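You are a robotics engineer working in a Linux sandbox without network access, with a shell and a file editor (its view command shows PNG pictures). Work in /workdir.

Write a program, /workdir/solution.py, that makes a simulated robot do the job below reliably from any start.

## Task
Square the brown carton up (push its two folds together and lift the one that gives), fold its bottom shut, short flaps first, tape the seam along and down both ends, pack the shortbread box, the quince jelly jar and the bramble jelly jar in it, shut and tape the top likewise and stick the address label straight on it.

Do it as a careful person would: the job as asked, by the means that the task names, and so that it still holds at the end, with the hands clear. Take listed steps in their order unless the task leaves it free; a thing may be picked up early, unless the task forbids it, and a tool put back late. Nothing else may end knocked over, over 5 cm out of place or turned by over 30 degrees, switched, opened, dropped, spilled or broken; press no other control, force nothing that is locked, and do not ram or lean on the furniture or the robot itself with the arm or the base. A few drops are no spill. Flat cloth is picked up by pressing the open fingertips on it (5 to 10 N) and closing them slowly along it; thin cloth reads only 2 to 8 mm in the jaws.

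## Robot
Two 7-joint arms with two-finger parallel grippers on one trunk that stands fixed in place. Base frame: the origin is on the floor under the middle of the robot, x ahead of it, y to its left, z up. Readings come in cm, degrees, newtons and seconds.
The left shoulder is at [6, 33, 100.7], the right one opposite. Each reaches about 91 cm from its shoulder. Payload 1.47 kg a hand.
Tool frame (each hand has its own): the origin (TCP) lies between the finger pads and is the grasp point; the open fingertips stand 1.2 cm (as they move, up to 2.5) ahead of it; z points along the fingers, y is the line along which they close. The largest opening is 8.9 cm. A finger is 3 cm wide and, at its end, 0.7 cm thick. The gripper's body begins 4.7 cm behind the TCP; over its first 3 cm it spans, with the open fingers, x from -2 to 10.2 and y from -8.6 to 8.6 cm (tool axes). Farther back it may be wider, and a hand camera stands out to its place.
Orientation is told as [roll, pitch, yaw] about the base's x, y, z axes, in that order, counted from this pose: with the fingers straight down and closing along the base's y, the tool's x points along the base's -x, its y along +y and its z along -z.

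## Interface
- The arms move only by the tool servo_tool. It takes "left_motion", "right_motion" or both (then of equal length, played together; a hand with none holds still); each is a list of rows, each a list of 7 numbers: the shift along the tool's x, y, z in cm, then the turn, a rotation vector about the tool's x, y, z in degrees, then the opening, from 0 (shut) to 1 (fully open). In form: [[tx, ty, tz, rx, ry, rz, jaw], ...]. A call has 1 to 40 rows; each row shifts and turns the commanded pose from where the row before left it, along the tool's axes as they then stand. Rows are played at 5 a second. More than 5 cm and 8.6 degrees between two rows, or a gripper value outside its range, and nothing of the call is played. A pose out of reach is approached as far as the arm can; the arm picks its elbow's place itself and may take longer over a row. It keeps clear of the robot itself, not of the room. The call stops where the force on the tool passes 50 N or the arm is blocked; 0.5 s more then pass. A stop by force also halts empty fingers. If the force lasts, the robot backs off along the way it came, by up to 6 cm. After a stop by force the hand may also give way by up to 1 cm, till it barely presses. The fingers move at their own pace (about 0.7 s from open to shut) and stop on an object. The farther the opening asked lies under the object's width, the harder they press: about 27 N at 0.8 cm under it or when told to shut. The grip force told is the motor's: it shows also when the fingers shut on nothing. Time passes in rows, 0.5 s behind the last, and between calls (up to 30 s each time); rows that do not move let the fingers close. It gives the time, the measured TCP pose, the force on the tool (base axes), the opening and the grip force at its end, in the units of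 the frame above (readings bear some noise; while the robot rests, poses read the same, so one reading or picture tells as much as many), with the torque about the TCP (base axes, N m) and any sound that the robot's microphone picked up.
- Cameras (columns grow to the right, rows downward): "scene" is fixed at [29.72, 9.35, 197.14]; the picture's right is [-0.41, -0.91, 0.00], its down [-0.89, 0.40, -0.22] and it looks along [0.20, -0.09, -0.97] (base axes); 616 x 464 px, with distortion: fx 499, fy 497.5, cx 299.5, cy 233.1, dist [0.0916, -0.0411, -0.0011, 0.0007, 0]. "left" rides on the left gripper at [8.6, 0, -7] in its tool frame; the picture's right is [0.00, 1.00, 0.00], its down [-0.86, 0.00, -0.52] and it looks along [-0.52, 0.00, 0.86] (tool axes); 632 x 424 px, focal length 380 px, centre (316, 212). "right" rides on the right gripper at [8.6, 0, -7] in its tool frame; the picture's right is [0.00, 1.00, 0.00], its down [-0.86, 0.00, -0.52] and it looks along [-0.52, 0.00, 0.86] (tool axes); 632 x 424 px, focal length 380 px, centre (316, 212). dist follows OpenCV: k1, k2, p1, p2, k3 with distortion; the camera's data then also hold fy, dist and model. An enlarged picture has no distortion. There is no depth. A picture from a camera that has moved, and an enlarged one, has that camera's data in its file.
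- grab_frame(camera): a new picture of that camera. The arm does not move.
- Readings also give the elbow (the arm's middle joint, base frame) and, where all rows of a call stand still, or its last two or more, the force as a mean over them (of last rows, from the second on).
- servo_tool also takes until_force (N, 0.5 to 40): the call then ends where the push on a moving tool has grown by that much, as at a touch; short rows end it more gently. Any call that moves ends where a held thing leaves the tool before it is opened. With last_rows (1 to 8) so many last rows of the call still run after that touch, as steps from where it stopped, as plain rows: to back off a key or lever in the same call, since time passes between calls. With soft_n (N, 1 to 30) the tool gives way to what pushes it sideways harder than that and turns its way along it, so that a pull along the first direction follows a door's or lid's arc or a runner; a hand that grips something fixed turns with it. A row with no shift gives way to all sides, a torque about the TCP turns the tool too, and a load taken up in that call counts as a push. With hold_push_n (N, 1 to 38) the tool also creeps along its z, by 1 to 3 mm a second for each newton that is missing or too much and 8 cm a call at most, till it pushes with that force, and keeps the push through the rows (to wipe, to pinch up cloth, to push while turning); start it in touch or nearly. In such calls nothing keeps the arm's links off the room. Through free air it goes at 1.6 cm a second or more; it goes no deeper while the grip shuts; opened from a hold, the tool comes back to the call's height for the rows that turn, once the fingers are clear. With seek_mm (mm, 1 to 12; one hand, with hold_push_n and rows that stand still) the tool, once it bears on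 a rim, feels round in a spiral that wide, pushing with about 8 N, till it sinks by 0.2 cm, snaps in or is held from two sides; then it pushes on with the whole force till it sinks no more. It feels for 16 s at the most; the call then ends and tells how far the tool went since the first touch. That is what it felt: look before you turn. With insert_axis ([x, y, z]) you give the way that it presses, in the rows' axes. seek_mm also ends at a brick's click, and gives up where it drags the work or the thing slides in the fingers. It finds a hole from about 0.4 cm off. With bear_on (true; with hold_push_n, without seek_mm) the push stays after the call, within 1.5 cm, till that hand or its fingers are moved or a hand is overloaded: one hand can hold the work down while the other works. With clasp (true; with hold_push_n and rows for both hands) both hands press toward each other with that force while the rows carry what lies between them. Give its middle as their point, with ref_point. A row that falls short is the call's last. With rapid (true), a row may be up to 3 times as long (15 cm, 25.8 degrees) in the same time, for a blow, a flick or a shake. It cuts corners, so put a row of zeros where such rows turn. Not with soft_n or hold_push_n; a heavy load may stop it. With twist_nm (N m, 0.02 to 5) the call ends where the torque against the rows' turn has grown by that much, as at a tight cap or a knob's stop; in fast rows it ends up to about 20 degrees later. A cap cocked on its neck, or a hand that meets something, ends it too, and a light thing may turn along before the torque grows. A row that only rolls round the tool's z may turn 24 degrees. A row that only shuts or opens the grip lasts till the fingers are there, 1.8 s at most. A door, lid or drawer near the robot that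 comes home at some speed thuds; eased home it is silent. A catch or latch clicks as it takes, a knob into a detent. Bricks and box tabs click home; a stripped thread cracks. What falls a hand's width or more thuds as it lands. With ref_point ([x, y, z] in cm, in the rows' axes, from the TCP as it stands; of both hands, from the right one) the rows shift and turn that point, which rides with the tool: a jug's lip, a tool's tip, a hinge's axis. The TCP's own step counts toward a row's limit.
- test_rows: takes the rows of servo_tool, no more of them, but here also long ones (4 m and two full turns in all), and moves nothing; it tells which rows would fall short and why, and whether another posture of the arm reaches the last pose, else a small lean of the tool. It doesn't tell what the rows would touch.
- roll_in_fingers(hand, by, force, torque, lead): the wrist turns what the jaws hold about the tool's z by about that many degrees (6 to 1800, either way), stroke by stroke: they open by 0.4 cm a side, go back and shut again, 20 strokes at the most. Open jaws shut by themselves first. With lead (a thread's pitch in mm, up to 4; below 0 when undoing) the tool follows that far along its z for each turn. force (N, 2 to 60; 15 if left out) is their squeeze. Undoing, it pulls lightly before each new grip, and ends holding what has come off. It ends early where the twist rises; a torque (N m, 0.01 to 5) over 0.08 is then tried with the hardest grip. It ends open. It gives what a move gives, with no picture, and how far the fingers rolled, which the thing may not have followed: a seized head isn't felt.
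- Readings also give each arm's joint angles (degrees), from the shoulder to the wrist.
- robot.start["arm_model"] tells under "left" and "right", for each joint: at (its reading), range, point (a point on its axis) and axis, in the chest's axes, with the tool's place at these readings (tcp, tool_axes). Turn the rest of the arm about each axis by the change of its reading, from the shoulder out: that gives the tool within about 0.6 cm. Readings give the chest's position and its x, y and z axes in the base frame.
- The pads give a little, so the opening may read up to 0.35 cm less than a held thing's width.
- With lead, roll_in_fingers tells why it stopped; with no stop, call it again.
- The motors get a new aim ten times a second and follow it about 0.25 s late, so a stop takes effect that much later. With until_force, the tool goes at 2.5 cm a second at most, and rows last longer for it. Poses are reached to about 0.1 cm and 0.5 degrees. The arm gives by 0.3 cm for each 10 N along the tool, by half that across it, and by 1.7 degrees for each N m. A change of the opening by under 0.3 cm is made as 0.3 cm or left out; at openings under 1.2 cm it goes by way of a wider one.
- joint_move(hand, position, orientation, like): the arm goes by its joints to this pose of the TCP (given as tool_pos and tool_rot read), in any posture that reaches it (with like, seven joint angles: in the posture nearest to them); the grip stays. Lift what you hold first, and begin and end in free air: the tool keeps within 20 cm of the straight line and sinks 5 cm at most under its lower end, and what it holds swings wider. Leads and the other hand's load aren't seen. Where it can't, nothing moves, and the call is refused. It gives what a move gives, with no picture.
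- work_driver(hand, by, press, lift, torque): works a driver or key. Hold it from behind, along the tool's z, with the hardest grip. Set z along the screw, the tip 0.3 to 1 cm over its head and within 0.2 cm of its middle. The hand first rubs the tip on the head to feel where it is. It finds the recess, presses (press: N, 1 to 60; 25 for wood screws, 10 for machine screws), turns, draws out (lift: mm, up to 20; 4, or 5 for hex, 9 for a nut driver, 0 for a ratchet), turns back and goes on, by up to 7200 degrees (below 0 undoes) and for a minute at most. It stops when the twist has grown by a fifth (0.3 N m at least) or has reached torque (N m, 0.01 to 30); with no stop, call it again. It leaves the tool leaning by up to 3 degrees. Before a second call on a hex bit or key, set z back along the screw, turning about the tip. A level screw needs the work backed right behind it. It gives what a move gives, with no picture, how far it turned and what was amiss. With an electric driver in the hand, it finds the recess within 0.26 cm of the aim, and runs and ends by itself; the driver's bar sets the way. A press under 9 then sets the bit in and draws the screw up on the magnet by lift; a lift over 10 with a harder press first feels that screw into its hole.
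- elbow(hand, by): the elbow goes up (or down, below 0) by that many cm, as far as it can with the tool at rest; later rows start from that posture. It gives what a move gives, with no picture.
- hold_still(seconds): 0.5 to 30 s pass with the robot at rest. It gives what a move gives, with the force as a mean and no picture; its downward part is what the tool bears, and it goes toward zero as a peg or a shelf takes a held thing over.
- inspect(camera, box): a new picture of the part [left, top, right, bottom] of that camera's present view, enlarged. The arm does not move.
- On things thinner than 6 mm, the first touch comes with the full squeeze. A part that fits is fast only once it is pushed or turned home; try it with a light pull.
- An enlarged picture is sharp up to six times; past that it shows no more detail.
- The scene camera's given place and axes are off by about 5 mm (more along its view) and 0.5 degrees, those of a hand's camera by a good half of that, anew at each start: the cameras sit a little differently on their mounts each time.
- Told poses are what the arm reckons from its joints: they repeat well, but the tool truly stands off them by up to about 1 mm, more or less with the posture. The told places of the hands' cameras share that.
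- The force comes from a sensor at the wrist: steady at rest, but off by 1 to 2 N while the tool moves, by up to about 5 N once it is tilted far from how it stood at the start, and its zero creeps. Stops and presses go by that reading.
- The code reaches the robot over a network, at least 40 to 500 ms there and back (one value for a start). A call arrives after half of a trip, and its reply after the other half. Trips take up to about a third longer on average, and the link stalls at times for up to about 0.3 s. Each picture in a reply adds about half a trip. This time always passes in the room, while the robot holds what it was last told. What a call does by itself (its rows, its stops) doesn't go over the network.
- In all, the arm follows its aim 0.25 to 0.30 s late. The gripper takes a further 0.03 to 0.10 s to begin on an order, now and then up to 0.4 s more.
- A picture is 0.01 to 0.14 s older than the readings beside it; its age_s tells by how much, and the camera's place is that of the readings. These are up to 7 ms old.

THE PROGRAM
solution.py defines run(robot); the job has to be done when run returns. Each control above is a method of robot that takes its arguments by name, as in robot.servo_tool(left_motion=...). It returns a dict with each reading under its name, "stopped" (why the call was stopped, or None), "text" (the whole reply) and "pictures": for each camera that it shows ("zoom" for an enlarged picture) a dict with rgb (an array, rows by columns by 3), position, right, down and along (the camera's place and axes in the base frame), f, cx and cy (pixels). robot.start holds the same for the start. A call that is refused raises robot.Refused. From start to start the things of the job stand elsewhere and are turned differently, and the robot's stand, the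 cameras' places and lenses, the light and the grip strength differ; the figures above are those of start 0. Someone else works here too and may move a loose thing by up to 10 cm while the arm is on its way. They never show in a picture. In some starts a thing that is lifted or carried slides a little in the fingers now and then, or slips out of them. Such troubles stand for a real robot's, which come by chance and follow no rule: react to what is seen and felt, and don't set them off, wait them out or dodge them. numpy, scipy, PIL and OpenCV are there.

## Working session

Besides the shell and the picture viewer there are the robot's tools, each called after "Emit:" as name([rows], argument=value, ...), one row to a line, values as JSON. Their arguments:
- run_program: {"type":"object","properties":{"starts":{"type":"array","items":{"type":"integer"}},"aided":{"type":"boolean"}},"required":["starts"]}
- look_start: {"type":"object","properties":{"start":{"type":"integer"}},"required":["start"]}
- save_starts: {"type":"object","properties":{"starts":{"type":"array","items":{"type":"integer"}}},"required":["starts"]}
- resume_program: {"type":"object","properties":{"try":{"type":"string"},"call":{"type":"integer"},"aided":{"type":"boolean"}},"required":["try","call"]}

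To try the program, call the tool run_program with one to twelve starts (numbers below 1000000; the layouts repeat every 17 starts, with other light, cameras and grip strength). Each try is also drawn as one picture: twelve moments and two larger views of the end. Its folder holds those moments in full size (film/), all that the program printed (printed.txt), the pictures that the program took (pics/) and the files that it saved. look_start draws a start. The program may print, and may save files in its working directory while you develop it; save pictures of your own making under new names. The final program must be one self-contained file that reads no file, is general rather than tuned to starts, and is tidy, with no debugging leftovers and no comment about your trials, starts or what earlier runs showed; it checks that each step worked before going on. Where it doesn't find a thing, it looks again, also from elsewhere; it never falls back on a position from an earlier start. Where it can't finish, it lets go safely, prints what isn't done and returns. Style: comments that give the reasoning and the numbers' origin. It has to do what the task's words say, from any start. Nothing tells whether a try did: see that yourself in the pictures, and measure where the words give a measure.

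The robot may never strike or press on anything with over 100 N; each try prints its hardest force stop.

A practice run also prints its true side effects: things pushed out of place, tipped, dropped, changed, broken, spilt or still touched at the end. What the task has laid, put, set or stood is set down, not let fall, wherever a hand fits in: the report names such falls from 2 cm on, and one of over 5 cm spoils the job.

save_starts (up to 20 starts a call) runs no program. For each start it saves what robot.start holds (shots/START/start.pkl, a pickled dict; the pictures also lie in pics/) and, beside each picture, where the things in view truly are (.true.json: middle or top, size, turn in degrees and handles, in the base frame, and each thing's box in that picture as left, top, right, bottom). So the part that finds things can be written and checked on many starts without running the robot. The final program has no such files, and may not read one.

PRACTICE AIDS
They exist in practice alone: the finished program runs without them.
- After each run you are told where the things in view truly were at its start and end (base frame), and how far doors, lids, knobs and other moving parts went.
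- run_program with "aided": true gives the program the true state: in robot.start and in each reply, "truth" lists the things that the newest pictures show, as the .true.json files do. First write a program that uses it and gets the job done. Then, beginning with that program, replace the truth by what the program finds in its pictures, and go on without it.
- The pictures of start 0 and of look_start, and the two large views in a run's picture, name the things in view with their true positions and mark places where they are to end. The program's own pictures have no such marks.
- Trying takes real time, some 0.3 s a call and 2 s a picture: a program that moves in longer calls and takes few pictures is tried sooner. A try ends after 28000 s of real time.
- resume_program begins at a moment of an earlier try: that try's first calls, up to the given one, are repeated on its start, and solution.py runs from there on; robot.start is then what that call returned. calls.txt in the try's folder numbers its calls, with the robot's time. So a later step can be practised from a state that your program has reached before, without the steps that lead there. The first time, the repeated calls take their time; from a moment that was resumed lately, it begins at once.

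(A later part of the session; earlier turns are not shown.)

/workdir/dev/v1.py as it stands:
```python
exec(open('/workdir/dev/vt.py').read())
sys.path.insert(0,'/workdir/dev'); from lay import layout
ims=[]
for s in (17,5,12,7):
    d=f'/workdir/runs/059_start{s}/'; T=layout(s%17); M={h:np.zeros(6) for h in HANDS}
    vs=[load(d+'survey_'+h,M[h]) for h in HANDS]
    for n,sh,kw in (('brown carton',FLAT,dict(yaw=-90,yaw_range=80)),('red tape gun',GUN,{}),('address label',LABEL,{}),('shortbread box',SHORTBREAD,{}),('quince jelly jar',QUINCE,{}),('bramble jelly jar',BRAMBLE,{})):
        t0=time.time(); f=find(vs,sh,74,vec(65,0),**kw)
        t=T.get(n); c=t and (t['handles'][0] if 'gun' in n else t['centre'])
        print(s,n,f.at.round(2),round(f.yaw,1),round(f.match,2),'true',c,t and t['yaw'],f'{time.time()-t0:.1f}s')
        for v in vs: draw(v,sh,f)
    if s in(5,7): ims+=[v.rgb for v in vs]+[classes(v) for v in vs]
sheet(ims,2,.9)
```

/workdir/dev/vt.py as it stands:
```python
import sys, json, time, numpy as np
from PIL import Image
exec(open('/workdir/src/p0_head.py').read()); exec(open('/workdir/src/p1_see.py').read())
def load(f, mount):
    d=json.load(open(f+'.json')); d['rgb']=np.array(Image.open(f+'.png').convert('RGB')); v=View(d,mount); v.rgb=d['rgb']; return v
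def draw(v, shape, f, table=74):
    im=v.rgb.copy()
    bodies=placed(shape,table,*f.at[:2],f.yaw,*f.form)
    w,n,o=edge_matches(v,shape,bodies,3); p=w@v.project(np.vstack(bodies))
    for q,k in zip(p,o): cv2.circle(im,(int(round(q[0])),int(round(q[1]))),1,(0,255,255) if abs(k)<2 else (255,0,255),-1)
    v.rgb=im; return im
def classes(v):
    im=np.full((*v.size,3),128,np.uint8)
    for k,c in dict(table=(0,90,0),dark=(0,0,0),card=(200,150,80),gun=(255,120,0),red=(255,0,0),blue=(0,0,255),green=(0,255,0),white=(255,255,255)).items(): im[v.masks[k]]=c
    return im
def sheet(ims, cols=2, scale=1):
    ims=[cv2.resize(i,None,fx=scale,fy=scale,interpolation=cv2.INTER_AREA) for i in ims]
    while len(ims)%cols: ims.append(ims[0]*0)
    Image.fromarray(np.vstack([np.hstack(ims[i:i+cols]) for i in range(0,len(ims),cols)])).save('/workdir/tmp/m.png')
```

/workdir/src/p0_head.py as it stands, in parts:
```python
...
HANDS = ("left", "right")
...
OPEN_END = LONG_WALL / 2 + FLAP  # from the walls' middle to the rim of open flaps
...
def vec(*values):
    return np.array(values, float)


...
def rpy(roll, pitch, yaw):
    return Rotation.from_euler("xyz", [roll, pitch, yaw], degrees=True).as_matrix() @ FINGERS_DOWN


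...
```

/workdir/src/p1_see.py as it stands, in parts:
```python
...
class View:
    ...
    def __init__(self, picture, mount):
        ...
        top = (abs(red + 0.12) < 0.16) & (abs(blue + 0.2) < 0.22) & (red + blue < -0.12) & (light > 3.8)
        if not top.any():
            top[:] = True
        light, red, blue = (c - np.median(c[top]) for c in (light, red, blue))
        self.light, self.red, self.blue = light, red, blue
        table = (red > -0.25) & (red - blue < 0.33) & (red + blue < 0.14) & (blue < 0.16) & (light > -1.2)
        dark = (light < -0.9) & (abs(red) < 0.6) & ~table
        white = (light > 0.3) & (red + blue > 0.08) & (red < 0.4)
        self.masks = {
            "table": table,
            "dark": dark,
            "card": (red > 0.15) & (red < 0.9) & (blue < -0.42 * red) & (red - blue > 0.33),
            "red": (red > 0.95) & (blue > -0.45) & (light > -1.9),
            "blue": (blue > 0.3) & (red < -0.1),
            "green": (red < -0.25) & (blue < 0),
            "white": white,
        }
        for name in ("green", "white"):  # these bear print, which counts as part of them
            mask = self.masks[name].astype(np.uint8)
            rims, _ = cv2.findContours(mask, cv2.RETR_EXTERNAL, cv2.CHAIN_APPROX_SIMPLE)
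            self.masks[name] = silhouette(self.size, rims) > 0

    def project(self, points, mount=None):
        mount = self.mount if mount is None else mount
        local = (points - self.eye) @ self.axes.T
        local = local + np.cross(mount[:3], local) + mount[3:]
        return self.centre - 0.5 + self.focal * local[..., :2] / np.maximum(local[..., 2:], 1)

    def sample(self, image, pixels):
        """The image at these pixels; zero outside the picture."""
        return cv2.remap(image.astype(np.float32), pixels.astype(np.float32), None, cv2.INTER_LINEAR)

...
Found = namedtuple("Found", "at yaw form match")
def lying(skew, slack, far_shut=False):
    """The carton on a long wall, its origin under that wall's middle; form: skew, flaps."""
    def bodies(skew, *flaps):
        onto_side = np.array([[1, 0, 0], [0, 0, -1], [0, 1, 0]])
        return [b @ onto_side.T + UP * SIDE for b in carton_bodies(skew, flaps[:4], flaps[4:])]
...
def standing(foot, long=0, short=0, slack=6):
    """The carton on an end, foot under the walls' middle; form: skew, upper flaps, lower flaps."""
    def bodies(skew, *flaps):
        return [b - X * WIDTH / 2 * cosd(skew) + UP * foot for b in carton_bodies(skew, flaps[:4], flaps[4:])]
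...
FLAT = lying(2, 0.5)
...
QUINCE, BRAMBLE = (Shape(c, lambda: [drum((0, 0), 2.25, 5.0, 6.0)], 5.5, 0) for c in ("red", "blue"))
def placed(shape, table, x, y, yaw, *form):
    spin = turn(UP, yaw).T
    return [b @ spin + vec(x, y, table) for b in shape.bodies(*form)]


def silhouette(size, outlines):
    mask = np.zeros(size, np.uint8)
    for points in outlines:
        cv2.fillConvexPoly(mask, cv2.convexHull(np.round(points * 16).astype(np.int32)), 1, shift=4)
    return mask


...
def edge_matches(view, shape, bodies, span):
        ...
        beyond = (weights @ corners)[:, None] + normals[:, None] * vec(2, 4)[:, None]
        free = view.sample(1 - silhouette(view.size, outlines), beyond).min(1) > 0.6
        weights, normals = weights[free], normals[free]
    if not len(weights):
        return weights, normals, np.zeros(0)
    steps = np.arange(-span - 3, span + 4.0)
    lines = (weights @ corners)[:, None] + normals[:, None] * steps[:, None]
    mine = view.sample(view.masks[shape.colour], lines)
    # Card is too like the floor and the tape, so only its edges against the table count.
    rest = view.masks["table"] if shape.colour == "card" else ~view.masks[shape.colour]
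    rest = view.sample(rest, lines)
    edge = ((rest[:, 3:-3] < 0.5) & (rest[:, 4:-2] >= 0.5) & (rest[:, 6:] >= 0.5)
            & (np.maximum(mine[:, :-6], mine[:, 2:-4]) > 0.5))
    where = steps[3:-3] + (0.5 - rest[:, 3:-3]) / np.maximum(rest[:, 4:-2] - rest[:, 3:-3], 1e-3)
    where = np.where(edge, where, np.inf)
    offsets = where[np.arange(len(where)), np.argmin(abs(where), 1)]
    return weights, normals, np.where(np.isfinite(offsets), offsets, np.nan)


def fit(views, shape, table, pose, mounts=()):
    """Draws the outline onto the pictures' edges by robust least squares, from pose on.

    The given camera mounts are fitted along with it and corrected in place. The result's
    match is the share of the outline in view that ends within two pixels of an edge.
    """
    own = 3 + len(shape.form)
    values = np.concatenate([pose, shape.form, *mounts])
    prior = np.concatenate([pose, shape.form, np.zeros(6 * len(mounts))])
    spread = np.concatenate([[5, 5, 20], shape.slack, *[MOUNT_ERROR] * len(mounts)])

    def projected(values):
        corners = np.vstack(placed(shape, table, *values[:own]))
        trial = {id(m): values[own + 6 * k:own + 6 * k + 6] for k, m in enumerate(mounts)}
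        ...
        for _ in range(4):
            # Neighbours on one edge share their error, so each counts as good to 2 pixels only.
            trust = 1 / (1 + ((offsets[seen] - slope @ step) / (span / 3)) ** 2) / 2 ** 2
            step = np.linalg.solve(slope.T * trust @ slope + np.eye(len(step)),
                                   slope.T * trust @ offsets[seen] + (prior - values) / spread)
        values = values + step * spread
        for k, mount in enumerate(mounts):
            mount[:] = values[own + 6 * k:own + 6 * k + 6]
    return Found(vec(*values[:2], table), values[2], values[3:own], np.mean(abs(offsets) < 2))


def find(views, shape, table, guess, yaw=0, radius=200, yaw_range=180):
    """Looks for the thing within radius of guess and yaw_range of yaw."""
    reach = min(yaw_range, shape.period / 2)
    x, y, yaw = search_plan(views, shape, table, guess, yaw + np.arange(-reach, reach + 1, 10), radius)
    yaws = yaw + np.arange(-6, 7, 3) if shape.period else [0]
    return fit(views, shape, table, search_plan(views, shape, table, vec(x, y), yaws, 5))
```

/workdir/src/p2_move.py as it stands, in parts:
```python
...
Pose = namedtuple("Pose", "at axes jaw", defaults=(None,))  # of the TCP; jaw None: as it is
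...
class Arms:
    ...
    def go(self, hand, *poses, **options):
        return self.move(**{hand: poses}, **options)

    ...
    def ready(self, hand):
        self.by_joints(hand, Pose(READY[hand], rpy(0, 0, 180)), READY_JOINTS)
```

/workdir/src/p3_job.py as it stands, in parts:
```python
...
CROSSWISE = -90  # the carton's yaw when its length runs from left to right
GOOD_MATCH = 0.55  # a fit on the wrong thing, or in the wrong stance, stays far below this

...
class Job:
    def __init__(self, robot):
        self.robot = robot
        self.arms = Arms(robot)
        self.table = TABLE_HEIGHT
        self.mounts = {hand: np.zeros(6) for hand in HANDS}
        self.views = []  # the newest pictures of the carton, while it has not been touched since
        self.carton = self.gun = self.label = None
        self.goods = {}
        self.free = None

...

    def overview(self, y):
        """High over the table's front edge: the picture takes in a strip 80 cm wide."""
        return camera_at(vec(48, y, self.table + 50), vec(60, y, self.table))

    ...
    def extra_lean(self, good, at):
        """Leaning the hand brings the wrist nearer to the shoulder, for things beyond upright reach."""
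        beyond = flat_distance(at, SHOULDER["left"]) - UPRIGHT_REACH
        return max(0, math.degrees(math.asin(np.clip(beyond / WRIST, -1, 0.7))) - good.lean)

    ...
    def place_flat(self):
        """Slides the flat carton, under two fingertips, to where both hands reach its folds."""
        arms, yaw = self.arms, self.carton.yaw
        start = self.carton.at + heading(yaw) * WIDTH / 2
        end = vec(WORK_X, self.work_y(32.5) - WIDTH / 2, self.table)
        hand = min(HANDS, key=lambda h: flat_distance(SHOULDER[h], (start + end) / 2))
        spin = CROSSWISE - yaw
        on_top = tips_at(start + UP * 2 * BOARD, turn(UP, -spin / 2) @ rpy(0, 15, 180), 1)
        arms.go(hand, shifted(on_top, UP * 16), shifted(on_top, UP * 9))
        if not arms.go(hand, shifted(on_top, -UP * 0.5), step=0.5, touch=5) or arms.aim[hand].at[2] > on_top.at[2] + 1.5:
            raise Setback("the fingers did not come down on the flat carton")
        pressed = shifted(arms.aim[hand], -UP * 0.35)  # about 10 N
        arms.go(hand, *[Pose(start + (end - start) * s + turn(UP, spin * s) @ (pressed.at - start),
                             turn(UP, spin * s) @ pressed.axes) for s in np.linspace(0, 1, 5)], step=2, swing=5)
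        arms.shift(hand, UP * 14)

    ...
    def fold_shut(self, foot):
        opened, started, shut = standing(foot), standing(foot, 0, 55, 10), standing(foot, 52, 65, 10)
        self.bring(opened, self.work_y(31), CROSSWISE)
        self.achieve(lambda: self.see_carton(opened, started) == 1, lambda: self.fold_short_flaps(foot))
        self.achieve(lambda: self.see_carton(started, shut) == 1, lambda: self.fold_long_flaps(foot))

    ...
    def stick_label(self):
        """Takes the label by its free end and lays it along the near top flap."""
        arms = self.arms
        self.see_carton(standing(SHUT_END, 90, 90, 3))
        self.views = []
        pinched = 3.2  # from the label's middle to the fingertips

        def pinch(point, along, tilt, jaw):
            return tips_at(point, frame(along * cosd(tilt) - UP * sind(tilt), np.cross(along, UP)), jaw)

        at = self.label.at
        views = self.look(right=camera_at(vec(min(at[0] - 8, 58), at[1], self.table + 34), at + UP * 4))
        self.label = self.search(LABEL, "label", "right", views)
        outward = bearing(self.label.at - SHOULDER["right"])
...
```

```bash
cd /workdir; src/lg 060; src/lg 060 8 14
```

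```text
===== 0 finding the things call 0
   FIT card lv0.7 [2, 0, 0] -> [69.69, 10.75] -92.9 [4.0, 0.0, 0.0, -0.0, -0.0, 0.0, 0.0, -0.0, -0.0] m0.82
   FIT green lv3.0 [] -> [64.77, 41.4] 17.2 [] m1.00
   FIT red lv5.5 [] -> [55.59, 31.85] 0.0 [] m1.00
   FIT blue lv5.5 [] -> [71.78, 27.94] 1.9 [] m1.00
   FIT red lv5.0 [] -> [62.97, -26.1] 4.8 [] m1.00
   FIT white lv7.5 [8.0] -> [62.73, -43.24] 14.7 [7.5] m0.83
   FIT red lv5.5 [] -> [55.61, 31.94] 4.6 [] m0.66
   FIT red lv5.5 [] -> [56.69, 50.0] 7.6 [] m0.57
===== 1 squaring the carton call 20
   FIT card lv0.7 [2, 0, 0] -> [69.46, 10.75] -92.8 [3.0, -0.0, -0.0, 0.0, -0.0, 0.0, 0.0, -0.0, -0.0] m0.83
   TRUE [69.4, 10.8, 74.2] -93.0 0 bw=178
27 [64] place_flat:875 L 61.2,0.4,82.9 F 1,0,-0 w8.8 left hand out of reach, approached as far as the arm can: row 3 (row 3: the arm would meet the other arm; short by 3.5 cm and 0.0 degrees)
!!  Setback the arm met something or fell short ['place_flat:875', 'shift:477', 'go:474', 'move:470']
28 [65] withdraw:683 L 60.1,0.5,82.7 F 0,0,-0 w8.8 left hand out of reach, approached as far as the arm can: row 4 (row 4: the arm would meet the other arm; short by 2.0 cm and 0.0 degrees)
   FIT card lv0.7 [2, 0, 0] -> [62.27, 6.62] -91.0 [4.0, -0.0, 0.0, -0.0, -0.0, -0.0, 0.0, -0.0, -0.0] m0.53
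   FIT card lv0.7 [2, 0, 0] -> [62.2, 6.58] -91.6 [3.0, 0.0, 0.0, -0.0, -0.0, 0.0, 0.0, -0.0, -0.0] m0.62
   TRUE [62.1, 6.7, 74.2] -91.0 0 bw=178
   FIT card lv0.7 [2, 0, 0] -> [62.14, 6.76] -91.2 [2.0, 0.0, 0.0, 0.0, -0.0, -0.0, 0.0, -0.0, -0.0] m0.71
   FIT card lv0.7 [2, 0, 0] -> [62.1, 6.78] -91.3 [2.0, 0.0, 0.0, 0.0, -0.0, -0.0, 0.0, -0.0, -0.0] m0.73
   TRUE [62.1, 6.7, 74.2] -91.0 0 bw=178
   FIT card lv0.7 [2, 0, 0] -> [59.86, -3.34] -2.0 [2.0, -0.0, 0.0, 0.0, 0.0, -0.0, 0.0, 0.0, 0.0] m0.24
   FIT card lv6.5 [88, 0, 0] -> [61.99, -3.34] -91.3 [83.0, 0.0, 0.0, 0.0, -1.0, 0.0, -0.0, 0.0, -0.0] m0.65
   TRUE [61.9, -3.3, 74.2] -92.0 0 bw=98 lw=82 rw=82
   MOUNTS 73.97 ([0.1, -0.15, -0.38], [0.34, 0.08, -0.77]) ([-0.1, -0.32, 0.19], [0.27, -0.11, -0.64])
===== 2 folding the bottom call 60
   FIT card lv6.5 [88, 0, 0] -> [61.99, -3.34] -91.3 [83.0, 0.0, 0.0, 0.0, -1.0, 0.0, -0.0, 0.0, -0.0] m0.65
   FIT card lv10.6 [90, 0, 0] -> [57.98, -2.63] -91.7 [91.0, 0.0, 0.0, -11.0, -5.0, 1.0, -5.0, -0.0, 5.0] m0.25
   FIT card lv6.5 [88, 0, 0] -> [64.21, 5.05] -89.7 [97.0, 1.0, 0.0, -0.0, -0.0, 0.0, 0.0, 5.0, 0.0] m0.42
   FIT card lv10.6 [90, 0, 0] -> [60.07, 5.21] -89.4 [88.0, -0.0, -0.0, 1.0, 1.0, 0.0, -1.0, -1.0, 2.0] m0.85
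   TRUE [53.8, 5.0, 84.6] -90.0 90 bw=91 lw=89 rw=89
   FIT card lv10.6 [90, 0, 0] -> [60.07, 5.21] -89.4 [88.0, -0.0, -0.0, 1.0, 1.0, 0.0, -1.0, -1.0, 2.0] m0.85
   FIT card lv10.6 [90, 0, 0] -> [60.07, 5.21] -89.4 [88.0, -0.0, -0.0, 1.0, 1.0, 0.0, -1.0, -1.0, 2.0] m0.85
   FIT card lv10.6 [90, 0, 55] -> [60.1, 5.13] -89.0 [88.0, -1.0, 55.0, 0.0, 56.0, 0.0, -1.0, -0.0, 1.0] m0.65
   FIT card lv10.6 [90, 0, 0] -> [60.15, 5.17] -88.9 [87.0, 1.0, 8.0, 1.0, 7.0, 1.0, -1.0, 1.0, 1.0] m0.77
   FIT card lv10.6 [90, 0, 55] -> [60.16, 5.14] -88.8 [87.0, -0.0, 49.0, 1.0, 50.0, 1.0, -1.0, 1.0, 1.0] m0.83
   TRUE [53.9, 5.1, 84.6] -89.0 90 bw=92 lbf=53 lw=88 rbf=52 rw=88
   FIT card lv10.6 [90, 0, 55] -> [60.16, 5.14] -88.8 [87.0, -0.0, 49.0, 1.0, 50.0, 1.0, -1.0, 1.0, 1.0] m0.83
   FIT card lv10.6 [90, 52, 65] -> [60.16, 5.11] -88.6 [87.0, 92.0, 68.0, 71.0, 67.0, 0.0, -1.0, 0.0, 1.0] m0.55
   FIT card lv10.6 [90, 0, 55] -> [60.01, 3.87] -87.8 [88.0, 48.0, 55.0, -9.0, 54.0, 0.0, -0.0, 0.0, 1.0] m0.55
   FIT card lv10.6 [90, 52, 65] -> [59.88, 3.91] -88.2 [88.0, 50.0, 84.0, 56.0, 77.0, 2.0, -1.0, 0.0, 1.0] m0.84
   TRUE [53.7, 3.8, 84.6] -88.0 90 bbf=52 bw=92 fbf=48 lbf=88 lw=88 rbf=88 rw=88
===== end 104
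8 [21] feel_table:642 R 58.1,-20.2,94.5 F 0,0,0 w0.0
9 [23] hover:779 L 54.4,31.9,100.1 F 0,-0,0 w8.9
10 [24] hover:781 L 54.4,31.9,89.5 F 0,-0,0 w8.9
11 PIC v011_left hover:781
   FIT red lv5.5 [] -> [55.61, 31.94] 4.6 [] m0.66
12 [26] pick:794 L 54.6,32.0,87.5 F 0,-0,0 w7.1
13 [30] pick:795 L 55.7,31.9,80.5 F 0,0,-0 w7.1
14 [31] pick:796 L 55.6,31.9,80.6 F -1,0,-0 w4.3
```

```bash
cd /workdir/src; python - <<'E'
p='p1_see.py'; s=open(p).read()
s=s.replace('''        self.masks = {
            "table": table,
''','''        self.masks = {
            "table": table,
            "ground": table | ((red > 0.4) & (red < 0.95) & (blue > -0.36 * red) & (light > -1.5)),  # or the floor
''')
s=s.replace('''    # Card is too like the floor and the tape, so only its edges against the table count.
    rest = view.masks["table"] if shape.colour == "card" else ~view.masks[shape.colour]
    rest = view.sample(rest, lines)
''','''    rest = view.sample(view.against(shape.colour), lines)
''')
s=s.replace('''    def project(self, points, mount=None):''','''    def against(self, colour):
        """Where a thing of that colour surely is not. Card bears tape and print, and has dark edges."""
        return self.masks["ground"] if colour == "card" else ~self.masks[colour]

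    def project(self, points, mount=None):''')
s=s.replace('''def fit(views, shape, table, pose, mounts=()):
    """Draws the outline onto the pictures' edges by robust least squares, from pose on.

    The given camera mounts are fitted along with it and corrected in place. The result's
    match is the share of the outline in view that ends within two pixels of an edge.
    """''','''def agreement(views, shape, bodies):
    """Near 1 if the colour fills the outline and ends there, to 0.3 cm; parts out of view count against it."""
    right = wrong = in_view = 0
    for view in views:
        outlines = [view.project(b) for b in bodies]
        corners = np.vstack(outlines)
        in_view += np.mean(np.all((corners > 0) & (corners < view.size[::-1]), 1))
        inside = silhouette(view.size, outlines)
        cm = view.focal / np.linalg.norm(bodies[0].mean(0) - view.eye)
        depth, gap = (cv2.distanceTransform(m, cv2.DIST_L2, 3) / cm for m in (inside, 1 - inside))
        mine = view.masks[shape.colour]
        hidden = view.masks["dark"] & ~mine
        right += np.sum(mine & (depth > 0))
        wrong += (np.sum(view.against(shape.colour) & ~hidden & (depth > 0.3)) + np.sum(mine & (gap > 0.3) & (gap < 2))
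                  + 0.1 * np.sum(hidden & (depth > 0.3)))
    return min(1, in_view) * right / max(1, right + 5 * wrong)


def fit(views, shape, table, pose, mounts=()):
    """Draws the outline onto the pictures' edges by robust least squares, from pose on.

    The given camera mounts are fitted along with it and corrected in place.
    """''')
s=s.replace('''    return Found(vec(*values[:2], table), values[2], values[3:own], np.mean(abs(offsets) < 2))''','''    match = agreement(views, shape, placed(shape, table, *values[:own]))
    return Found(vec(*values[:2], table), values[2], values[3:own], match)''')
open(p,'w').write(s)
E
cd ..; ls runs/060_start17/v*.png | xargs -n1 basename | tr '\n' ' '; cat > dev/v4.py <<'E'
exec(open('/workdir/dev/vt.py').read())
import glob
M={'left':np.r_[np.radians([0.1, -0.15, -0.38]), [0.34, 0.08, -0.77]],'right':np.r_[np.radians([-0.1, -0.32, 0.19]), [0.27, -0.11, -0.64]]}
d='/workdir/runs/060_start17/'
L=sorted(glob.glob(d+'v*_left.png')); pairs=[int(f[-12:-9]) for f in L if glob.glob(d+f'v{int(f[-12:-9])+1:03d}_right.png')]
S=dict(flat=FLAT,lying=lying(88,4),open=standing(OPEN_END),started=standing(OPEN_END,0,55,10),shut=standing(OPEN_END,52,80,10),taped=standing(OPEN_END,90,90,3))
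ims=[]
for n in pairs[-5:]:
    vs=[load(d+f'v{n+k:03d}_{h}',M[h]) for k,h in enumerate(HANDS)]
    F={k:find(vs,s,74,vec(61,3),-90,30,80) for k,s in S.items()}
    print(n,{k:round(f.match,2) for k,f in F.items()}); k=max(F,key=lambda k:F[k].match); print('   ',F[k].at.round(2),round(F[k].yaw,1),F[k].form.round())
    ims+=[draw(v,S[k],F[k]) for v in vs]
for n in (11,):
    v=load(d+f'v{n:03d}_left',M['left']); f=find([v],QUINCE,74,vec(55,32),radius=14); print(f); ims+=[draw(v,QUINCE,f),classes(v)]
sheet(ims[2:],4,.6)
E
python dev/v4.py; python dev/v1.py | cut -c1-110
```

```text
v004_left.png v005_right.png v011_left.png v020_left.png v022_left.png v023_right.png v031_left.png v032_right.png v034_left.png v035_right.png v037_left.png v038_right.png v040_left.png v041_right.png v059_left.png v060_right.png v068_left.png v069_right.png v075_left.png v076_right.png v101_left.png v102_right.png 40 {'flat': np.float64(0.99), 'lying': np.float64(0.34), 'open': np.float64(0.02), 'started': np.float64(0.31), 'shut': np.float64(0.45), 'taped': np.float64(0.51)}
    [62.07  6.74 74.  ] -91.4 [ 2.  0.  0.  0.  0. -0.  0. -0. -0.]
59 {'flat': np.float64(0.6), 'lying': np.float64(0.96), 'open': np.float64(0.36), 'started': np.float64(0.53), 'shut': np.float64(0.5), 'taped': np.float64(0.52)}
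    [61.91 -3.33 74.  ] -91.5 [83.  0.  0.  0. -0.  0. -0. -0. -1.]
68 {'flat': np.float64(0.39), 'lying': np.float64(0.52), 'open': np.float64(0.94), 'started': np.float64(0.66), 'shut': np.float64(0.35), 'taped': np.float64(0.43)}
    [60.08  5.2  74.  ] -89.3 [88. -0. -0.  1.  1.  0. -1. -0.  2.]
75 {'flat': np.float64(0.48), 'lying': np.float64(0.61), 'open': np.float64(0.75), 'started': np.float64(0.93), 'shut': np.float64(0.57), 'taped': np.float64(0.57)}
    [60.15  5.14 74.  ] -88.8 [87. -0. 49.  1. 50.  1. -1.  1.  1.]
101 {'flat': np.float64(0.24), 'lying': np.float64(0.32), 'open': np.float64(0.39), 'started': np.float64(0.39), 'shut': np.float64(0.93), 'taped': np.float64(0.84)}
    [59.86  3.91 74.  ] -88.2 [88. 51. 85. 56. 78.  2. -1.  0.  1.]
Found(at=array([55.72937797, 32.14794924, 74.        ]), yaw=np.float64(-1.2035731851975904), form=array([], dtype=float64), match=np.float64(0.12128594630744244))
17 brown carton [69.61 10.76 74.  ] -92.7 0.98 true [69.4, 10.8, 74.2] -93.0 0.6s
17 red tape gun [ 62.97 -26.09  74.  ] 4.8 1.0 true [62.7, -26.3, 76.9] 5.0 0.6s
17 address label [ 62.74 -43.23  74.  ] 14.6 1.0 true [62.9, -43.2, 81.5] -75.0 0.3s
17 shortbread box [64.7  41.37 74.  ] 17.3 0.99 true [64.6, 41.2, 76.2] -163.0 0.4s
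17 quince jelly jar [55.55 31.82 74.  ] 0.0 1.0 true [55.6, 31.9, 77.0] -65.0 0.1s
17 bramble jelly jar [71.7  27.94 74.  ] 1.1 1.0 true [71.6, 27.9, 77.0] -4.0 0.1s
5 brown carton [ 65.64 -17.2   74.  ] -130.3 0.97 true [65.4, -17.5, 74.2] -130.0 0.6s
5 red tape gun [ 62.68 -55.8   74.  ] 4.7 0.95 true None None 0.7s
5 address label [ 65.41 -68.06  74.  ] -4.8 0.5 true [65.4, -68.9, 81.5] -94.0 0.4s
5 shortbread box [69.46  5.88 74.  ] 61.6 0.97 true [69.1, 5.6, 76.2] -119.0 0.4s
5 quince jelly jar [58.54  1.92 74.  ] 1.6 0.66 true [58.1, 1.5, 77.0] -50.0 0.1s
5 bramble jelly jar [58.17 17.18 74.  ] -0.0 1.0 true [57.8, 17.1, 77.0] -154.0 0.1sTraceback (most recent call last):
  File "/workdir/dev/v4.py", line 14, in <module>
    v=load(d+f'v{n:03d}_left',M['left']); f=find([v],QUINCE,74,vec(55,32),radius=14); print(f); ims+=[draw(v,QUINCE,f),classes(v)]
                                                                                                                       ~~~~~~~^^^
  File "<string>", line 14, in classes
KeyError: 'gun'
Traceback (most recent call last):
  File "/workdir/dev/v1.py", line 12, in <module>
    if s in(5,7): ims+=[v.rgb for v in vs]+[classes(v) for v in vs]
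                                            ~~~~~~~^^^
  File "<string>", line 14, in classes
KeyError: 'gun'
```

```bash
cd /workdir; python dev/v4.py >/dev/null
```

```text
Traceback (most recent call last):
  File "/workdir/dev/v4.py", line 14, in <module>
    v=load(d+f'v{n:03d}_left',M['left']); f=find([v],QUINCE,74,vec(55,32),radius=14); print(f); ims+=[draw(v,QUINCE,f),classes(v)]
                                                                                                                       ~~~~~~~^^^
  File "<string>", line 14, in classes
KeyError: 'gun'
```

View /workdir/tmp/m.png

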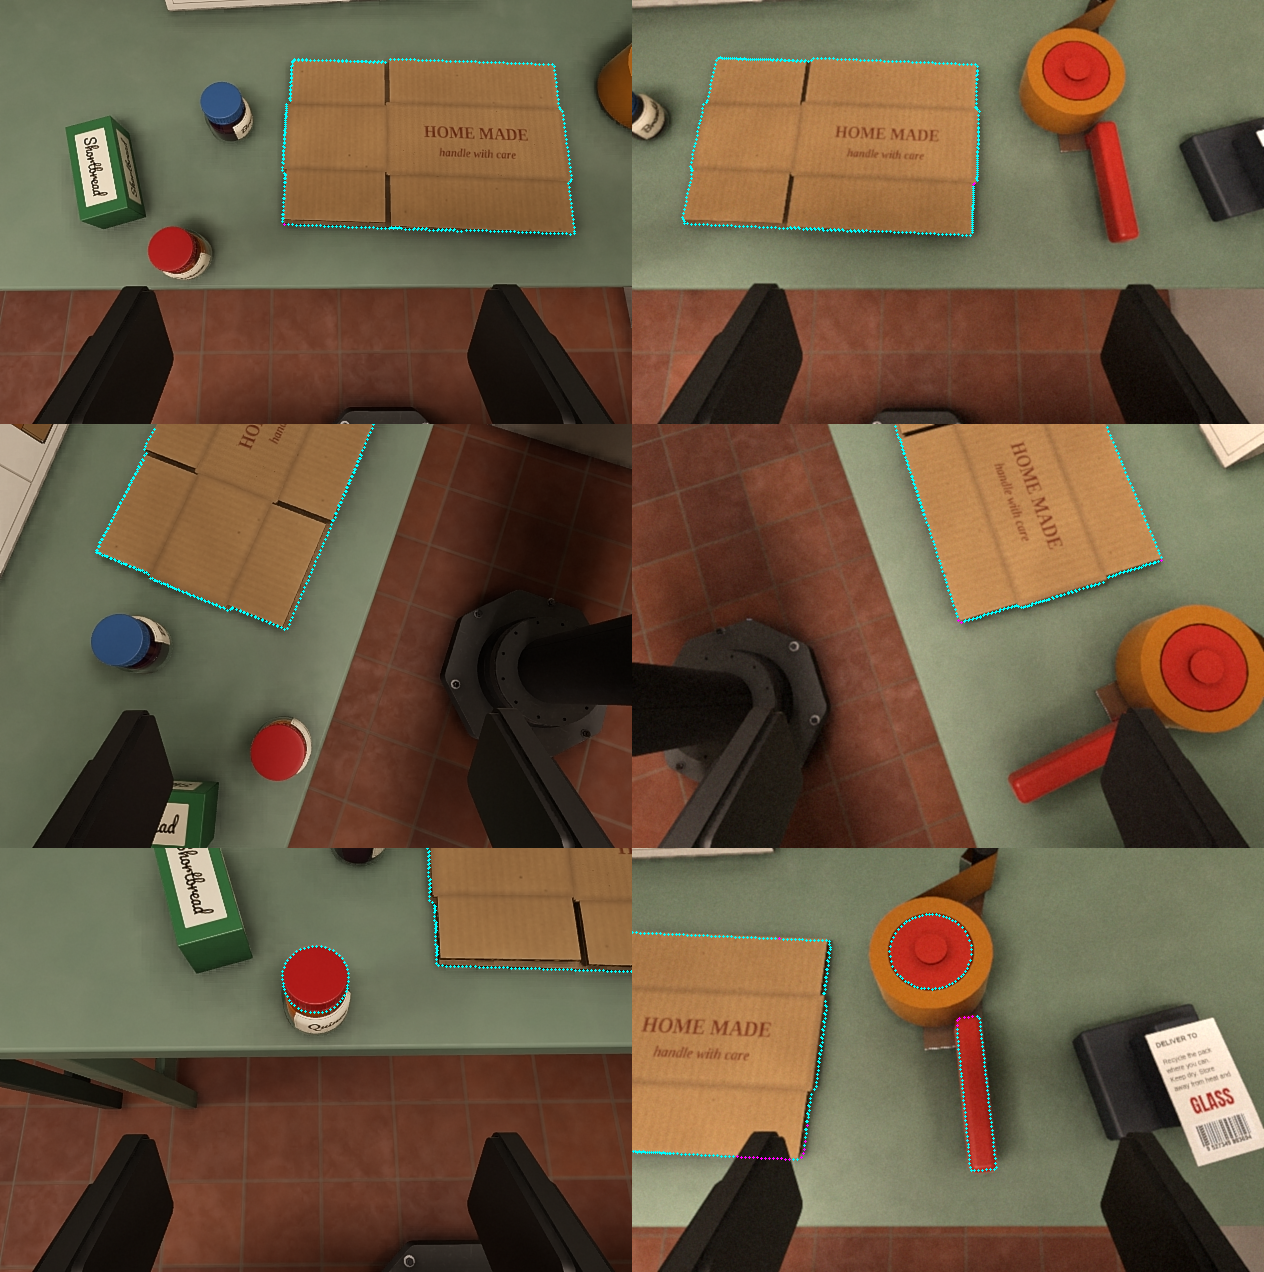

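```bash
cd /workdir; sed -i 's/dict(table=(0,90,0),/dict(ground=(90,60,120),table=(0,90,0),/; s/gun=(255,120,0),//' dev/vt.py; python dev/v4.py >/dev/null
```

```text
(no output)
```

View /workdir/tmp/m.png

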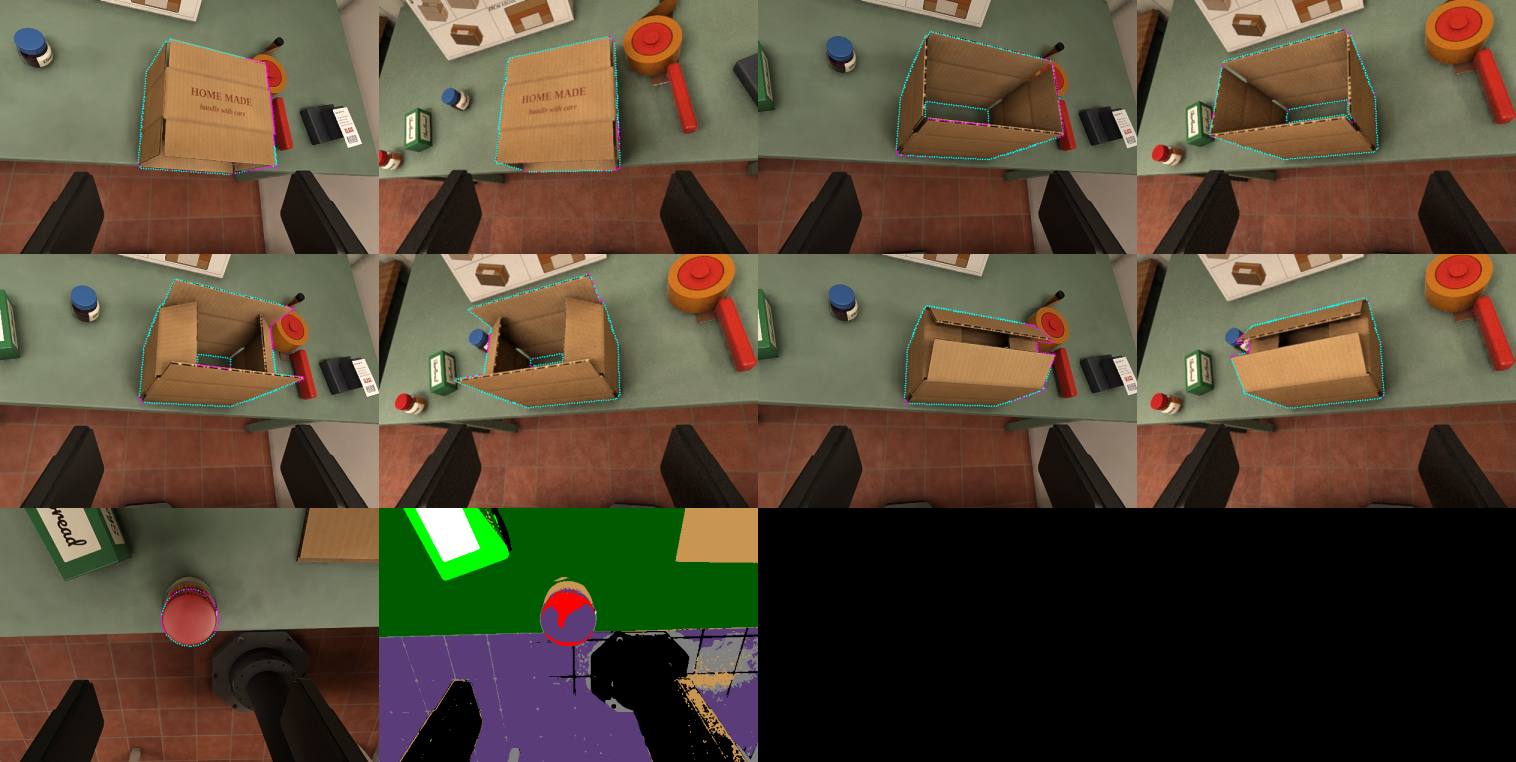

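```bash
cd /workdir; cat > dev/v5.py <<'E'
exec(open('/workdir/dev/vt.py').read())
for f,pts in (('runs/060_start17/v011_left',[(315,185),(335,190),(345,170),(315,160),(315,140),(315,122),(315,260),(200,300),(560,250),(130,60),(150,100)]),('runs/060_start17/v020_left',[(315,185),(335,190),(345,170),(315,160),(315,260)])):
    v=load(f,np.zeros(6))
    for x,y in pts: print((x,y),v.rgb[y,x],[round(float(c[y,x]),2) for c in (v.light,v.red,v.blue)])
E
python dev/v5.py
```

```text
(315, 185) [168  69  63] [-0.44, 0.91, 0.14]
(335, 190) [174  82  76] [-0.26, 0.77, 0.14]
(345, 170) [159  71  65] [-0.4, 0.82, 0.14]
(315, 160) [142  44  40] [-0.85, 1.16, 0.12]
(315, 140) [71 22 14] [-1.34, 1.04, -0.11]
(315, 122) [67 53 32] [-0.63, 0.26, -0.22]
(315, 260) [59 28 18] [-1.26, 0.73, -0.15]
(200, 300) [106  58  41] [-0.61, 0.62, -0.11]
(560, 250) [35 15  7] [-1.77, 0.77, -0.29]
(130, 60) [29 16  0] [-0.74, 0.29, -0.18]
(150, 100) [45 79 44] [-0.3, -0.47, -0.34]
(315, 185) [161  60  55] [-0.59, 0.99, 0.14]
(335, 190) [167  73  67] [-0.41, 0.84, 0.14]
(345, 170) [160  63  58] [-0.55, 0.93, 0.13]
(315, 160) [155  55  50] [-0.67, 1.04, 0.13]
(315, 260) [59 28 19] [-1.28, 0.72, -0.14]
```

```bash
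cd /workdir/src; python - <<'E'
p='p1_see.py'; s=open(p).read()
s=s.replace('''            "red": (red > 0.95) & (blue > -0.45) & (light > -1.9),
            "blue": (blue > 0.3) & (red < -0.1),
''','''            "red": (red + 2.5 * blue > 0.9) & (red > 0.5) & (light + red > -0.7),  # also pink with glare
            "blue": (blue - red > 0.35) & (blue > 0.2) & (red < 0),
''')
s=s.replace('''        for name in ("green", "white"):  # these bear print, which counts as part of them
            mask = self.masks[name].astype(np.uint8)
            rims, _ = cv2.findContours(mask, cv2.RETR_EXTERNAL, cv2.CHAIN_APPROX_SIMPLE)
            self.masks[name] = silhouette(self.size, rims) > 0
''','''        for name in ("red", "blue", "green", "white"):  # print and glare count as part of a thing
            mask = cv2.medianBlur(self.masks[name].astype(np.uint8), 3)
            for rim in cv2.findContours(mask, cv2.RETR_EXTERNAL, cv2.CHAIN_APPROX_SIMPLE)[0]:
                hull = cv2.convexHull(rim)
                whole = name == "green" or cv2.contourArea(rim) > 0.8 * cv2.contourArea(hull)
                cv2.drawContours(mask, [hull if whole else rim], -1, 1, cv2.FILLED)
            self.masks[name] = mask > 0
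''')
open(p,'w').write(s)
p='p3_job.py'; s=open(p).read()
s=s.replace("GOOD_MATCH = 0.55  # a fit on the wrong thing, or in the wrong stance, stays far below this","GOOD_MATCH = 0.72  # a true fit gives over 0.85, one on another thing under 0.6")
s=s.replace('''    def overview(self, y):''','''    def stand_aside(self, hand):
        side = 1 if hand == "left" else -1
        y = side * max(side * self.carton.at[1] + 36, 30)
        self.arms.go(hand, Pose(vec(42, y, self.table + 36), rpy(0, 20, 180), 1))

    def overview(self, y):''')
s=s.replace('''        spin = CROSSWISE - yaw
''','''        spin = CROSSWISE - yaw
        self.stand_aside("right" if hand == "left" else "left")
''')
s=s.replace('''        self.views = []
        if self.extra_lean(good''','''        self.views = []
        self.stand_aside("right")
        if self.extra_lean(good''')
s=s.replace('''        pinched = 3.2''','''        self.stand_aside("left")
        pinched = 3.2''')
s=s.replace("standing(foot, 52, 65, 10)","standing(foot, 52, 85, 10)")
open(p,'w').write(s)
E
cd ..; python dev/v4.py | tail -1; python dev/v1.py | awk '{print $1,$2,$3,$(NF-7),$(NF-6)}' | tr '\n' ';'; cat > src/x1.py <<'E'
_prep = Job.tape
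def tp(self, foot):
    a = self.arms; r = a.robot
    a.go('right', Pose(vec(70, -33, 112), rpy(0, 0, 180), 1))
    r.servo_tool(right_motion=[[4, 0, 0, 0, 0, 0, 1]] * 4); r.servo_tool(right_motion=[[-4, 0, 0, 0, 0, 0, 1]] * 4)
    a.ready('right'); Job.tape = _prep
    _prep(self, foot)
Job.tape = tp
E
src/mk from=060:3 x1.py
```

```text
Found(at=array([55.46805166, 32.24143332, 74.        ]), yaw=np.float64(-1.8947776490511772), form=array([], dtype=float64), match=np.float64(0.9944532488114105))
17 brown carton -92.7 0.98;17 red tape 4.7 0.99;17 address label 14.9 1.0;17 shortbread box 17.4 1.0;17 quince jelly 0.0 1.0;17 bramble jelly 0.1 1.0;5 brown carton -130.3 0.97;5 red tape 74. ];5 address label -4.8 0.5;5 shortbread box 61.6 0.97;5 quince jelly -3.3 0.88;5 bramble jelly 1.1 1.0;12 brown carton 74. ];12 red tape 74. ];12 address label 6.3 1.0;12 shortbread box 84.5 1.0;12 quince jelly -3.5 1.0;12 bramble jelly -2.1 1.0;7 brown carton -75.8 0.98;7 red tape 4.4 0.82;7 address label -35.0 1.0;7 shortbread box -24.3 0.98;7 quince jelly 1.8 1.0;7 bramble jelly -0.6 1.0;060_start17 call 102
```

Emit:
resume_program(try="060_start17", call=102, aided=true)

```text
start 17: the program ran to its end; ended at 236 s after 3 calls; force stops 0; side effects: none; picture: runs/061_start17/film.png
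truly, at the start (base frame, cm): brown carton middle [69.4, 10.8, 74.2], turned -93.0 degrees; shortbread box middle [64.6, 41.2, 76.2], turned -163.0 degrees; brown carton inside top [65.5, 11.0, 80.3], turned -93.0 degrees; quince jelly jar middle [55.6, 31.9, 77.0], turned -65.0 degrees; bramble jelly jar middle [71.6, 27.9, 77.0], turned -4.0 degrees; address label middle [62.9, -43.2, 81.5], turned -75.0 degrees; brown carton right bottom flap middle [61.4, -5.4, 74.4], turned to -0.0 degrees (shut 90.0, open 0.0); brown carton back bottom flap middle [61.3, -0.9, 75.0], turned to 0.0 degrees (shut 90.0, open 0.0); brown carton left bottom flap middle [62.4, 15.6, 74.8], turned to 0.0 degrees (shut 90.0, open 0.0); brown carton front bottom flap middle [61.8, 11.1, 74.2], turned to 0.0 degrees (shut 90.0, open 0.0); brown carton back wall middle [68.9, -1.2, 75.0], turned to 178.0 degrees (shut 90.0, open 0.0); brown carton left wall middle [69.6, 15.3, 74.8], turned to 2.0 degrees (shut 90.0, open 0.0); red tape gun middle [71.9, -23.8, 76.9], turned 5.0 degrees; brown carton back top flap middle [76.5, -1.5, 75.0], turned to 0.0 degrees (shut 90.0, open 0.0); brown carton left top flap middle [76.9, 15.0, 74.8], turned to 0.0 degrees (shut 90.0, open 0.0)
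truly, at the end (base frame, cm): brown carton middle [53.7, 3.8, 84.6], turned -88.0 degrees; shortbread box middle [64.6, 41.2, 76.2], turned -163.0 degrees; brown carton inside top [59.9, 3.9, 88.6], turned -88.0 degrees; quince jelly jar middle [56.7, 49.9, 77.0], turned -65.0 degrees; bramble jelly jar middle [71.6, 27.9, 77.0], turned -4.0 degrees; address label middle [62.9, -43.2, 81.5], turned -75.0 degrees; brown carton left bottom flap middle [59.6, 11.3, 88.9], turned to 87.7 degrees (shut 90.0, open 0.0); brown carton left wall middle [59.6, 14.4, 84.6], turned to 87.9 degrees (shut 90.0, open 0.0); brown carton right bottom flap middle [60.2, -3.9, 88.9], turned to 88.0 degrees (shut 90.0, open 0.0); brown carton front bottom flap middle [56.0, 3.8, 91.3], turned to 48.0 degrees (shut 90.0, open 0.0); brown carton left top flap middle [59.6, 14.4, 77.4], turned to -0.0 degrees (shut 90.0, open 0.0); brown carton back bottom flap middle [63.7, 3.6, 91.1], turned to 52.4 degrees (shut 90.0, open 0.0); label stand middle [65.5, -42.5, 77.7], turned -75.0 degrees; brown carton front top flap middle [53.8, 3.8, 77.0], turned to 1.1 degrees (shut 90.0, open 0.0); brown carton back wall middle [66.1, 3.7, 84.6], turned to 92.1 degrees (shut 90.0, open 0.0); red tape gun middle [71.9, -23.8, 76.9], turned 5.0 degrees
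truly, parts that move: brown carton right bottom flap turns from 90 (shut) to 0 (open) degrees: -0 at the start, -0 to 113.4 on the way, 88 at the end; brown carton back bottom flap turns from 90 (shut) to 0 (open) degrees: 0 at the start, 0 to 90.9 on the way, 52.4 at the end; brown carton left bottom flap turns from 90 (shut) to 0 (open) degrees: 0 at the start, 0 to 114.2 on the way, 87.7 at the end; brown carton front bottom flap turns from 90 (shut) to 0 (open) degrees: 0 at the start, 0 to 90.5 on the way, 48 at the end; brown carton back wall turns from 90 (shut) to 0 (open) degrees: 178 at the start, 45 to 178 on the way, 92.1 at the end; brown carton left wall turns from 90 (shut) to 0 (open) degrees: 2 at the start, 2 to 135 on the way, 87.9 at the end; brown carton back top flap turns from 90 (shut) to 0 (open) degrees: 0 at the start, -6.5 to 4 on the way, -0.5 at the end; brown carton left top flap turns from 90 (shut) to 0 (open) degrees: 0 at the start, 0 to 0 on the way, -0 at the end
Stopped, since the arm met something or fell short. Not done: taping the bottom, packing, folding the top, taping the top, sticking the label on.
```

```bash
cd /workdir; sed -i 's/vec(70, -33, 112)/vec(66, -33, 100)/' src/x1.py; src/mk from=060:3 x1.py
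```

```text
060_start17 call 102
```

Emit:
resume_program(try="060_start17", call=102, aided=true)

```text
start 17: the program ran to its end; ended at 400 s after 80 calls; force stops 0; side effects: parcel gun on the floor; picture: runs/062_start17/film.png
truly, at the start (base frame, cm): brown carton middle [69.4, 10.8, 74.2], turned -93.0 degrees; shortbread box middle [64.6, 41.2, 76.2], turned -163.0 degrees; brown carton inside top [65.5, 11.0, 80.3], turned -93.0 degrees; quince jelly jar middle [55.6, 31.9, 77.0], turned -65.0 degrees; bramble jelly jar middle [71.6, 27.9, 77.0], turned -4.0 degrees; address label middle [62.9, -43.2, 81.5], turned -75.0 degrees; brown carton right bottom flap middle [61.4, -5.4, 74.4], turned to -0.0 degrees (shut 90.0, open 0.0); brown carton back bottom flap middle [61.3, -0.9, 75.0], turned to 0.0 degrees (shut 90.0, open 0.0); brown carton left bottom flap middle [62.4, 15.6, 74.8], turned to 0.0 degrees (shut 90.0, open 0.0); brown carton front bottom flap middle [61.8, 11.1, 74.2], turned to 0.0 degrees (shut 90.0, open 0.0); brown carton back wall middle [68.9, -1.2, 75.0], turned to 178.0 degrees (shut 90.0, open 0.0); brown carton left wall middle [69.6, 15.3, 74.8], turned to 2.0 degrees (shut 90.0, open 0.0); red tape gun middle [71.9, -23.8, 76.9], turned 5.0 degrees; brown carton back top flap middle [76.5, -1.5, 75.0], turned to 0.0 degrees (shut 90.0, open 0.0); brown carton left top flap middle [76.9, 15.0, 74.8], turned to 0.0 degrees (shut 90.0, open 0.0)
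truly, at the end (base frame, cm): brown carton middle [57.8, -3.5, 84.6], turned -55.0 degrees; shortbread box middle [64.6, 41.2, 76.2], turned -163.0 degrees; brown carton inside top [62.9, 0.1, 88.6], turned -55.0 degrees; bramble jelly jar middle [71.6, 27.9, 77.0], turned -4.0 degrees; address label middle [62.9, -43.2, 81.5], turned -75.0 degrees; brown carton left wall middle [56.7, 8.8, 84.6], turned to 89.9 degrees (shut 90.0, open 0.0); brown carton left bottom flap middle [58.5, 6.3, 88.8], turned to 90.6 degrees (shut 90.0, open 0.0); brown carton left top flap middle [56.7, 8.8, 77.4], turned to -0.0 degrees (shut 90.0, open 0.0); brown carton back bottom flap middle [65.4, 1.9, 89.2], turned to 90.3 degrees (shut 90.0, open 0.0); brown carton front bottom flap middle [60.3, -1.7, 89.2], turned to 90.6 degrees (shut 90.0, open 0.0); brown carton back wall middle [67.9, 3.7, 84.6], turned to 90.1 degrees (shut 90.0, open 0.0); label stand middle [65.5, -42.5, 77.7], turned -75.0 degrees; brown carton front top flap middle [57.9, -3.5, 77.0], turned to 0.7 degrees (shut 90.0, open 0.0); brown carton right bottom flap middle [67.3, -6.1, 88.8], turned to 90.8 degrees (shut 90.0, open 0.0)
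truly, parts that move: brown carton right bottom flap turns from 90 (shut) to 0 (open) degrees: -0 at the start, -0 to 90.8 on the way, 90.8 at the end; brown carton back bottom flap turns from 90 (shut) to 0 (open) degrees: 0 at the start, 0 to 90.4 on the way, 90.3 at the end; brown carton left bottom flap turns from 90 (shut) to 0 (open) degrees: 0 at the start, 0 to 90.6 on the way, 90.6 at the end; brown carton front bottom flap turns from 90 (shut) to 0 (open) degrees: 0 at the start, 0 to 90.6 on the way, 90.6 at the end; brown carton back wall turns from 90 (shut) to 0 (open) degrees: 178 at the start, 90 to 178 on the way, 90.1 at the end; brown carton left wall turns from 90 (shut) to 0 (open) degrees: 2 at the start, 2 to 90 on the way, 89.9 at the end; brown carton back top flap turns from 90 (shut) to 0 (open) degrees: 0 at the start, 0 to 6.5 on the way, 1.3 at the end; brown carton left top flap turns from 90 (shut) to 0 (open) degrees: 0 at the start, 0 to 0 on the way, -0 at the end
Stopped, since the tape gun is not to be seen. Not done: taping the bottom, packing, folding the top, taping the top, sticking the label on.
```

```bash
cd /workdir; src/lg 062 102 106; src/lg 062 | grep -v "m0.[0-6]"
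```

```text
103 [230] tp:1493 R 66.0,-33.0,100.0 F 0,0,-0 w8.9
104 [232] tp:1494 R 73.9,-33.0,100.1 F 0,0,1 w8.9 right hand out of reach, approached as far as the arm can: row 3 (row 3: the arm is stretched; short by 4.1 cm and 0.0 degrees)
105 [234] tp:1494 R 57.9,-33.0,100.0 F -0,0,1 w8.9
106 [236] ready:537 R 45.0,-25.0,100.0 F -0,0,0 w8.9
===== 3 taping the bottom call 102
104 [232] tp:1494 R 73.9,-33.0,100.1 F 0,0,1 w8.9 right hand out of reach, approached as far as the arm can: row 3 (row 3: the arm is stretched; short by 4.1 cm and 0.0 degrees)
   FIT card lv10.6 [90, 52, 85] -> [59.91, 3.91] -88.2 [88.0, 50.0, 86.0, 57.0, 85.0, 1.0, -1.0, 0.0, 1.0] m0.93
   TRUE [53.7, 3.8, 84.6] -88.0 90 bbf=52 bw=92 fbf=48 lbf=88 lw=88 rbf=88 rw=88
   FIT card lv10.6 [90, 52, 85] -> [61.63, 1.35] -58.2 [89.0, 49.0, 85.0, 50.0, 86.0, -1.0, -0.0, 1.0, 1.0] m0.92
   TRUE [56.3, -2.1, 84.6] -58.0 90 bbf=50 bw=90 fbf=48 lbf=86 lw=90 rbf=86 rw=90
   FIT card lv10.6 [90, 52, 85] -> [61.63, 1.35] -58.2 [89.0, 49.0, 85.0, 50.0, 86.0, -1.0, -0.0, 1.0, 1.0] m0.92
   FIT card lv10.6 [90, 90, 90] -> [61.63, 1.34] -58.2 [89.0, 90.0, 90.0, 91.0, 90.0, -1.0, -0.0, 0.0, 1.0] m0.85
   FIT red lv5.0 [] -> [62.5, -26.19] 4.5 [] m0.93
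!!  Setback what was to be pressed gave way ['action:1285', 'run_tape:1257', 'hold:1216', 'press:521']
165 REFUSED joint_move ['ready:537', 'withdraw:713'] it found no way there; nothing moved
166 [369] see_carton:639 L 44.3,14.4,109.5 F 1,-1,-2 w8.9 R 44.2,-11.7,109.7 F 0,1,-0 w8.9 heard: snap, thud, thud
   FIT card lv10.6 [90, 52, 85] -> [62.99, 0.33] -54.4 [89.0, 79.0, 85.0, 82.0, 84.0, -0.0, -0.0, 1.0, 2.0] m0.99
   FIT card lv10.6 [90, 90, 90] -> [63.03, 0.29] -54.4 [89.0, 89.0, 90.0, 92.0, 90.0, -1.0, -0.0, 1.0, 2.0] m0.99
   TRUE [57.8, -3.5, 84.6] -55.0 90 bbf=90 bw=90 fbf=91 lbf=91 lw=90 rbf=91 rw=90
!!  Failed the tape gun is not to be seen ['achieve:684', 'action:1284', 'pick_gun:1156', 'search:627']
===== end 182
```

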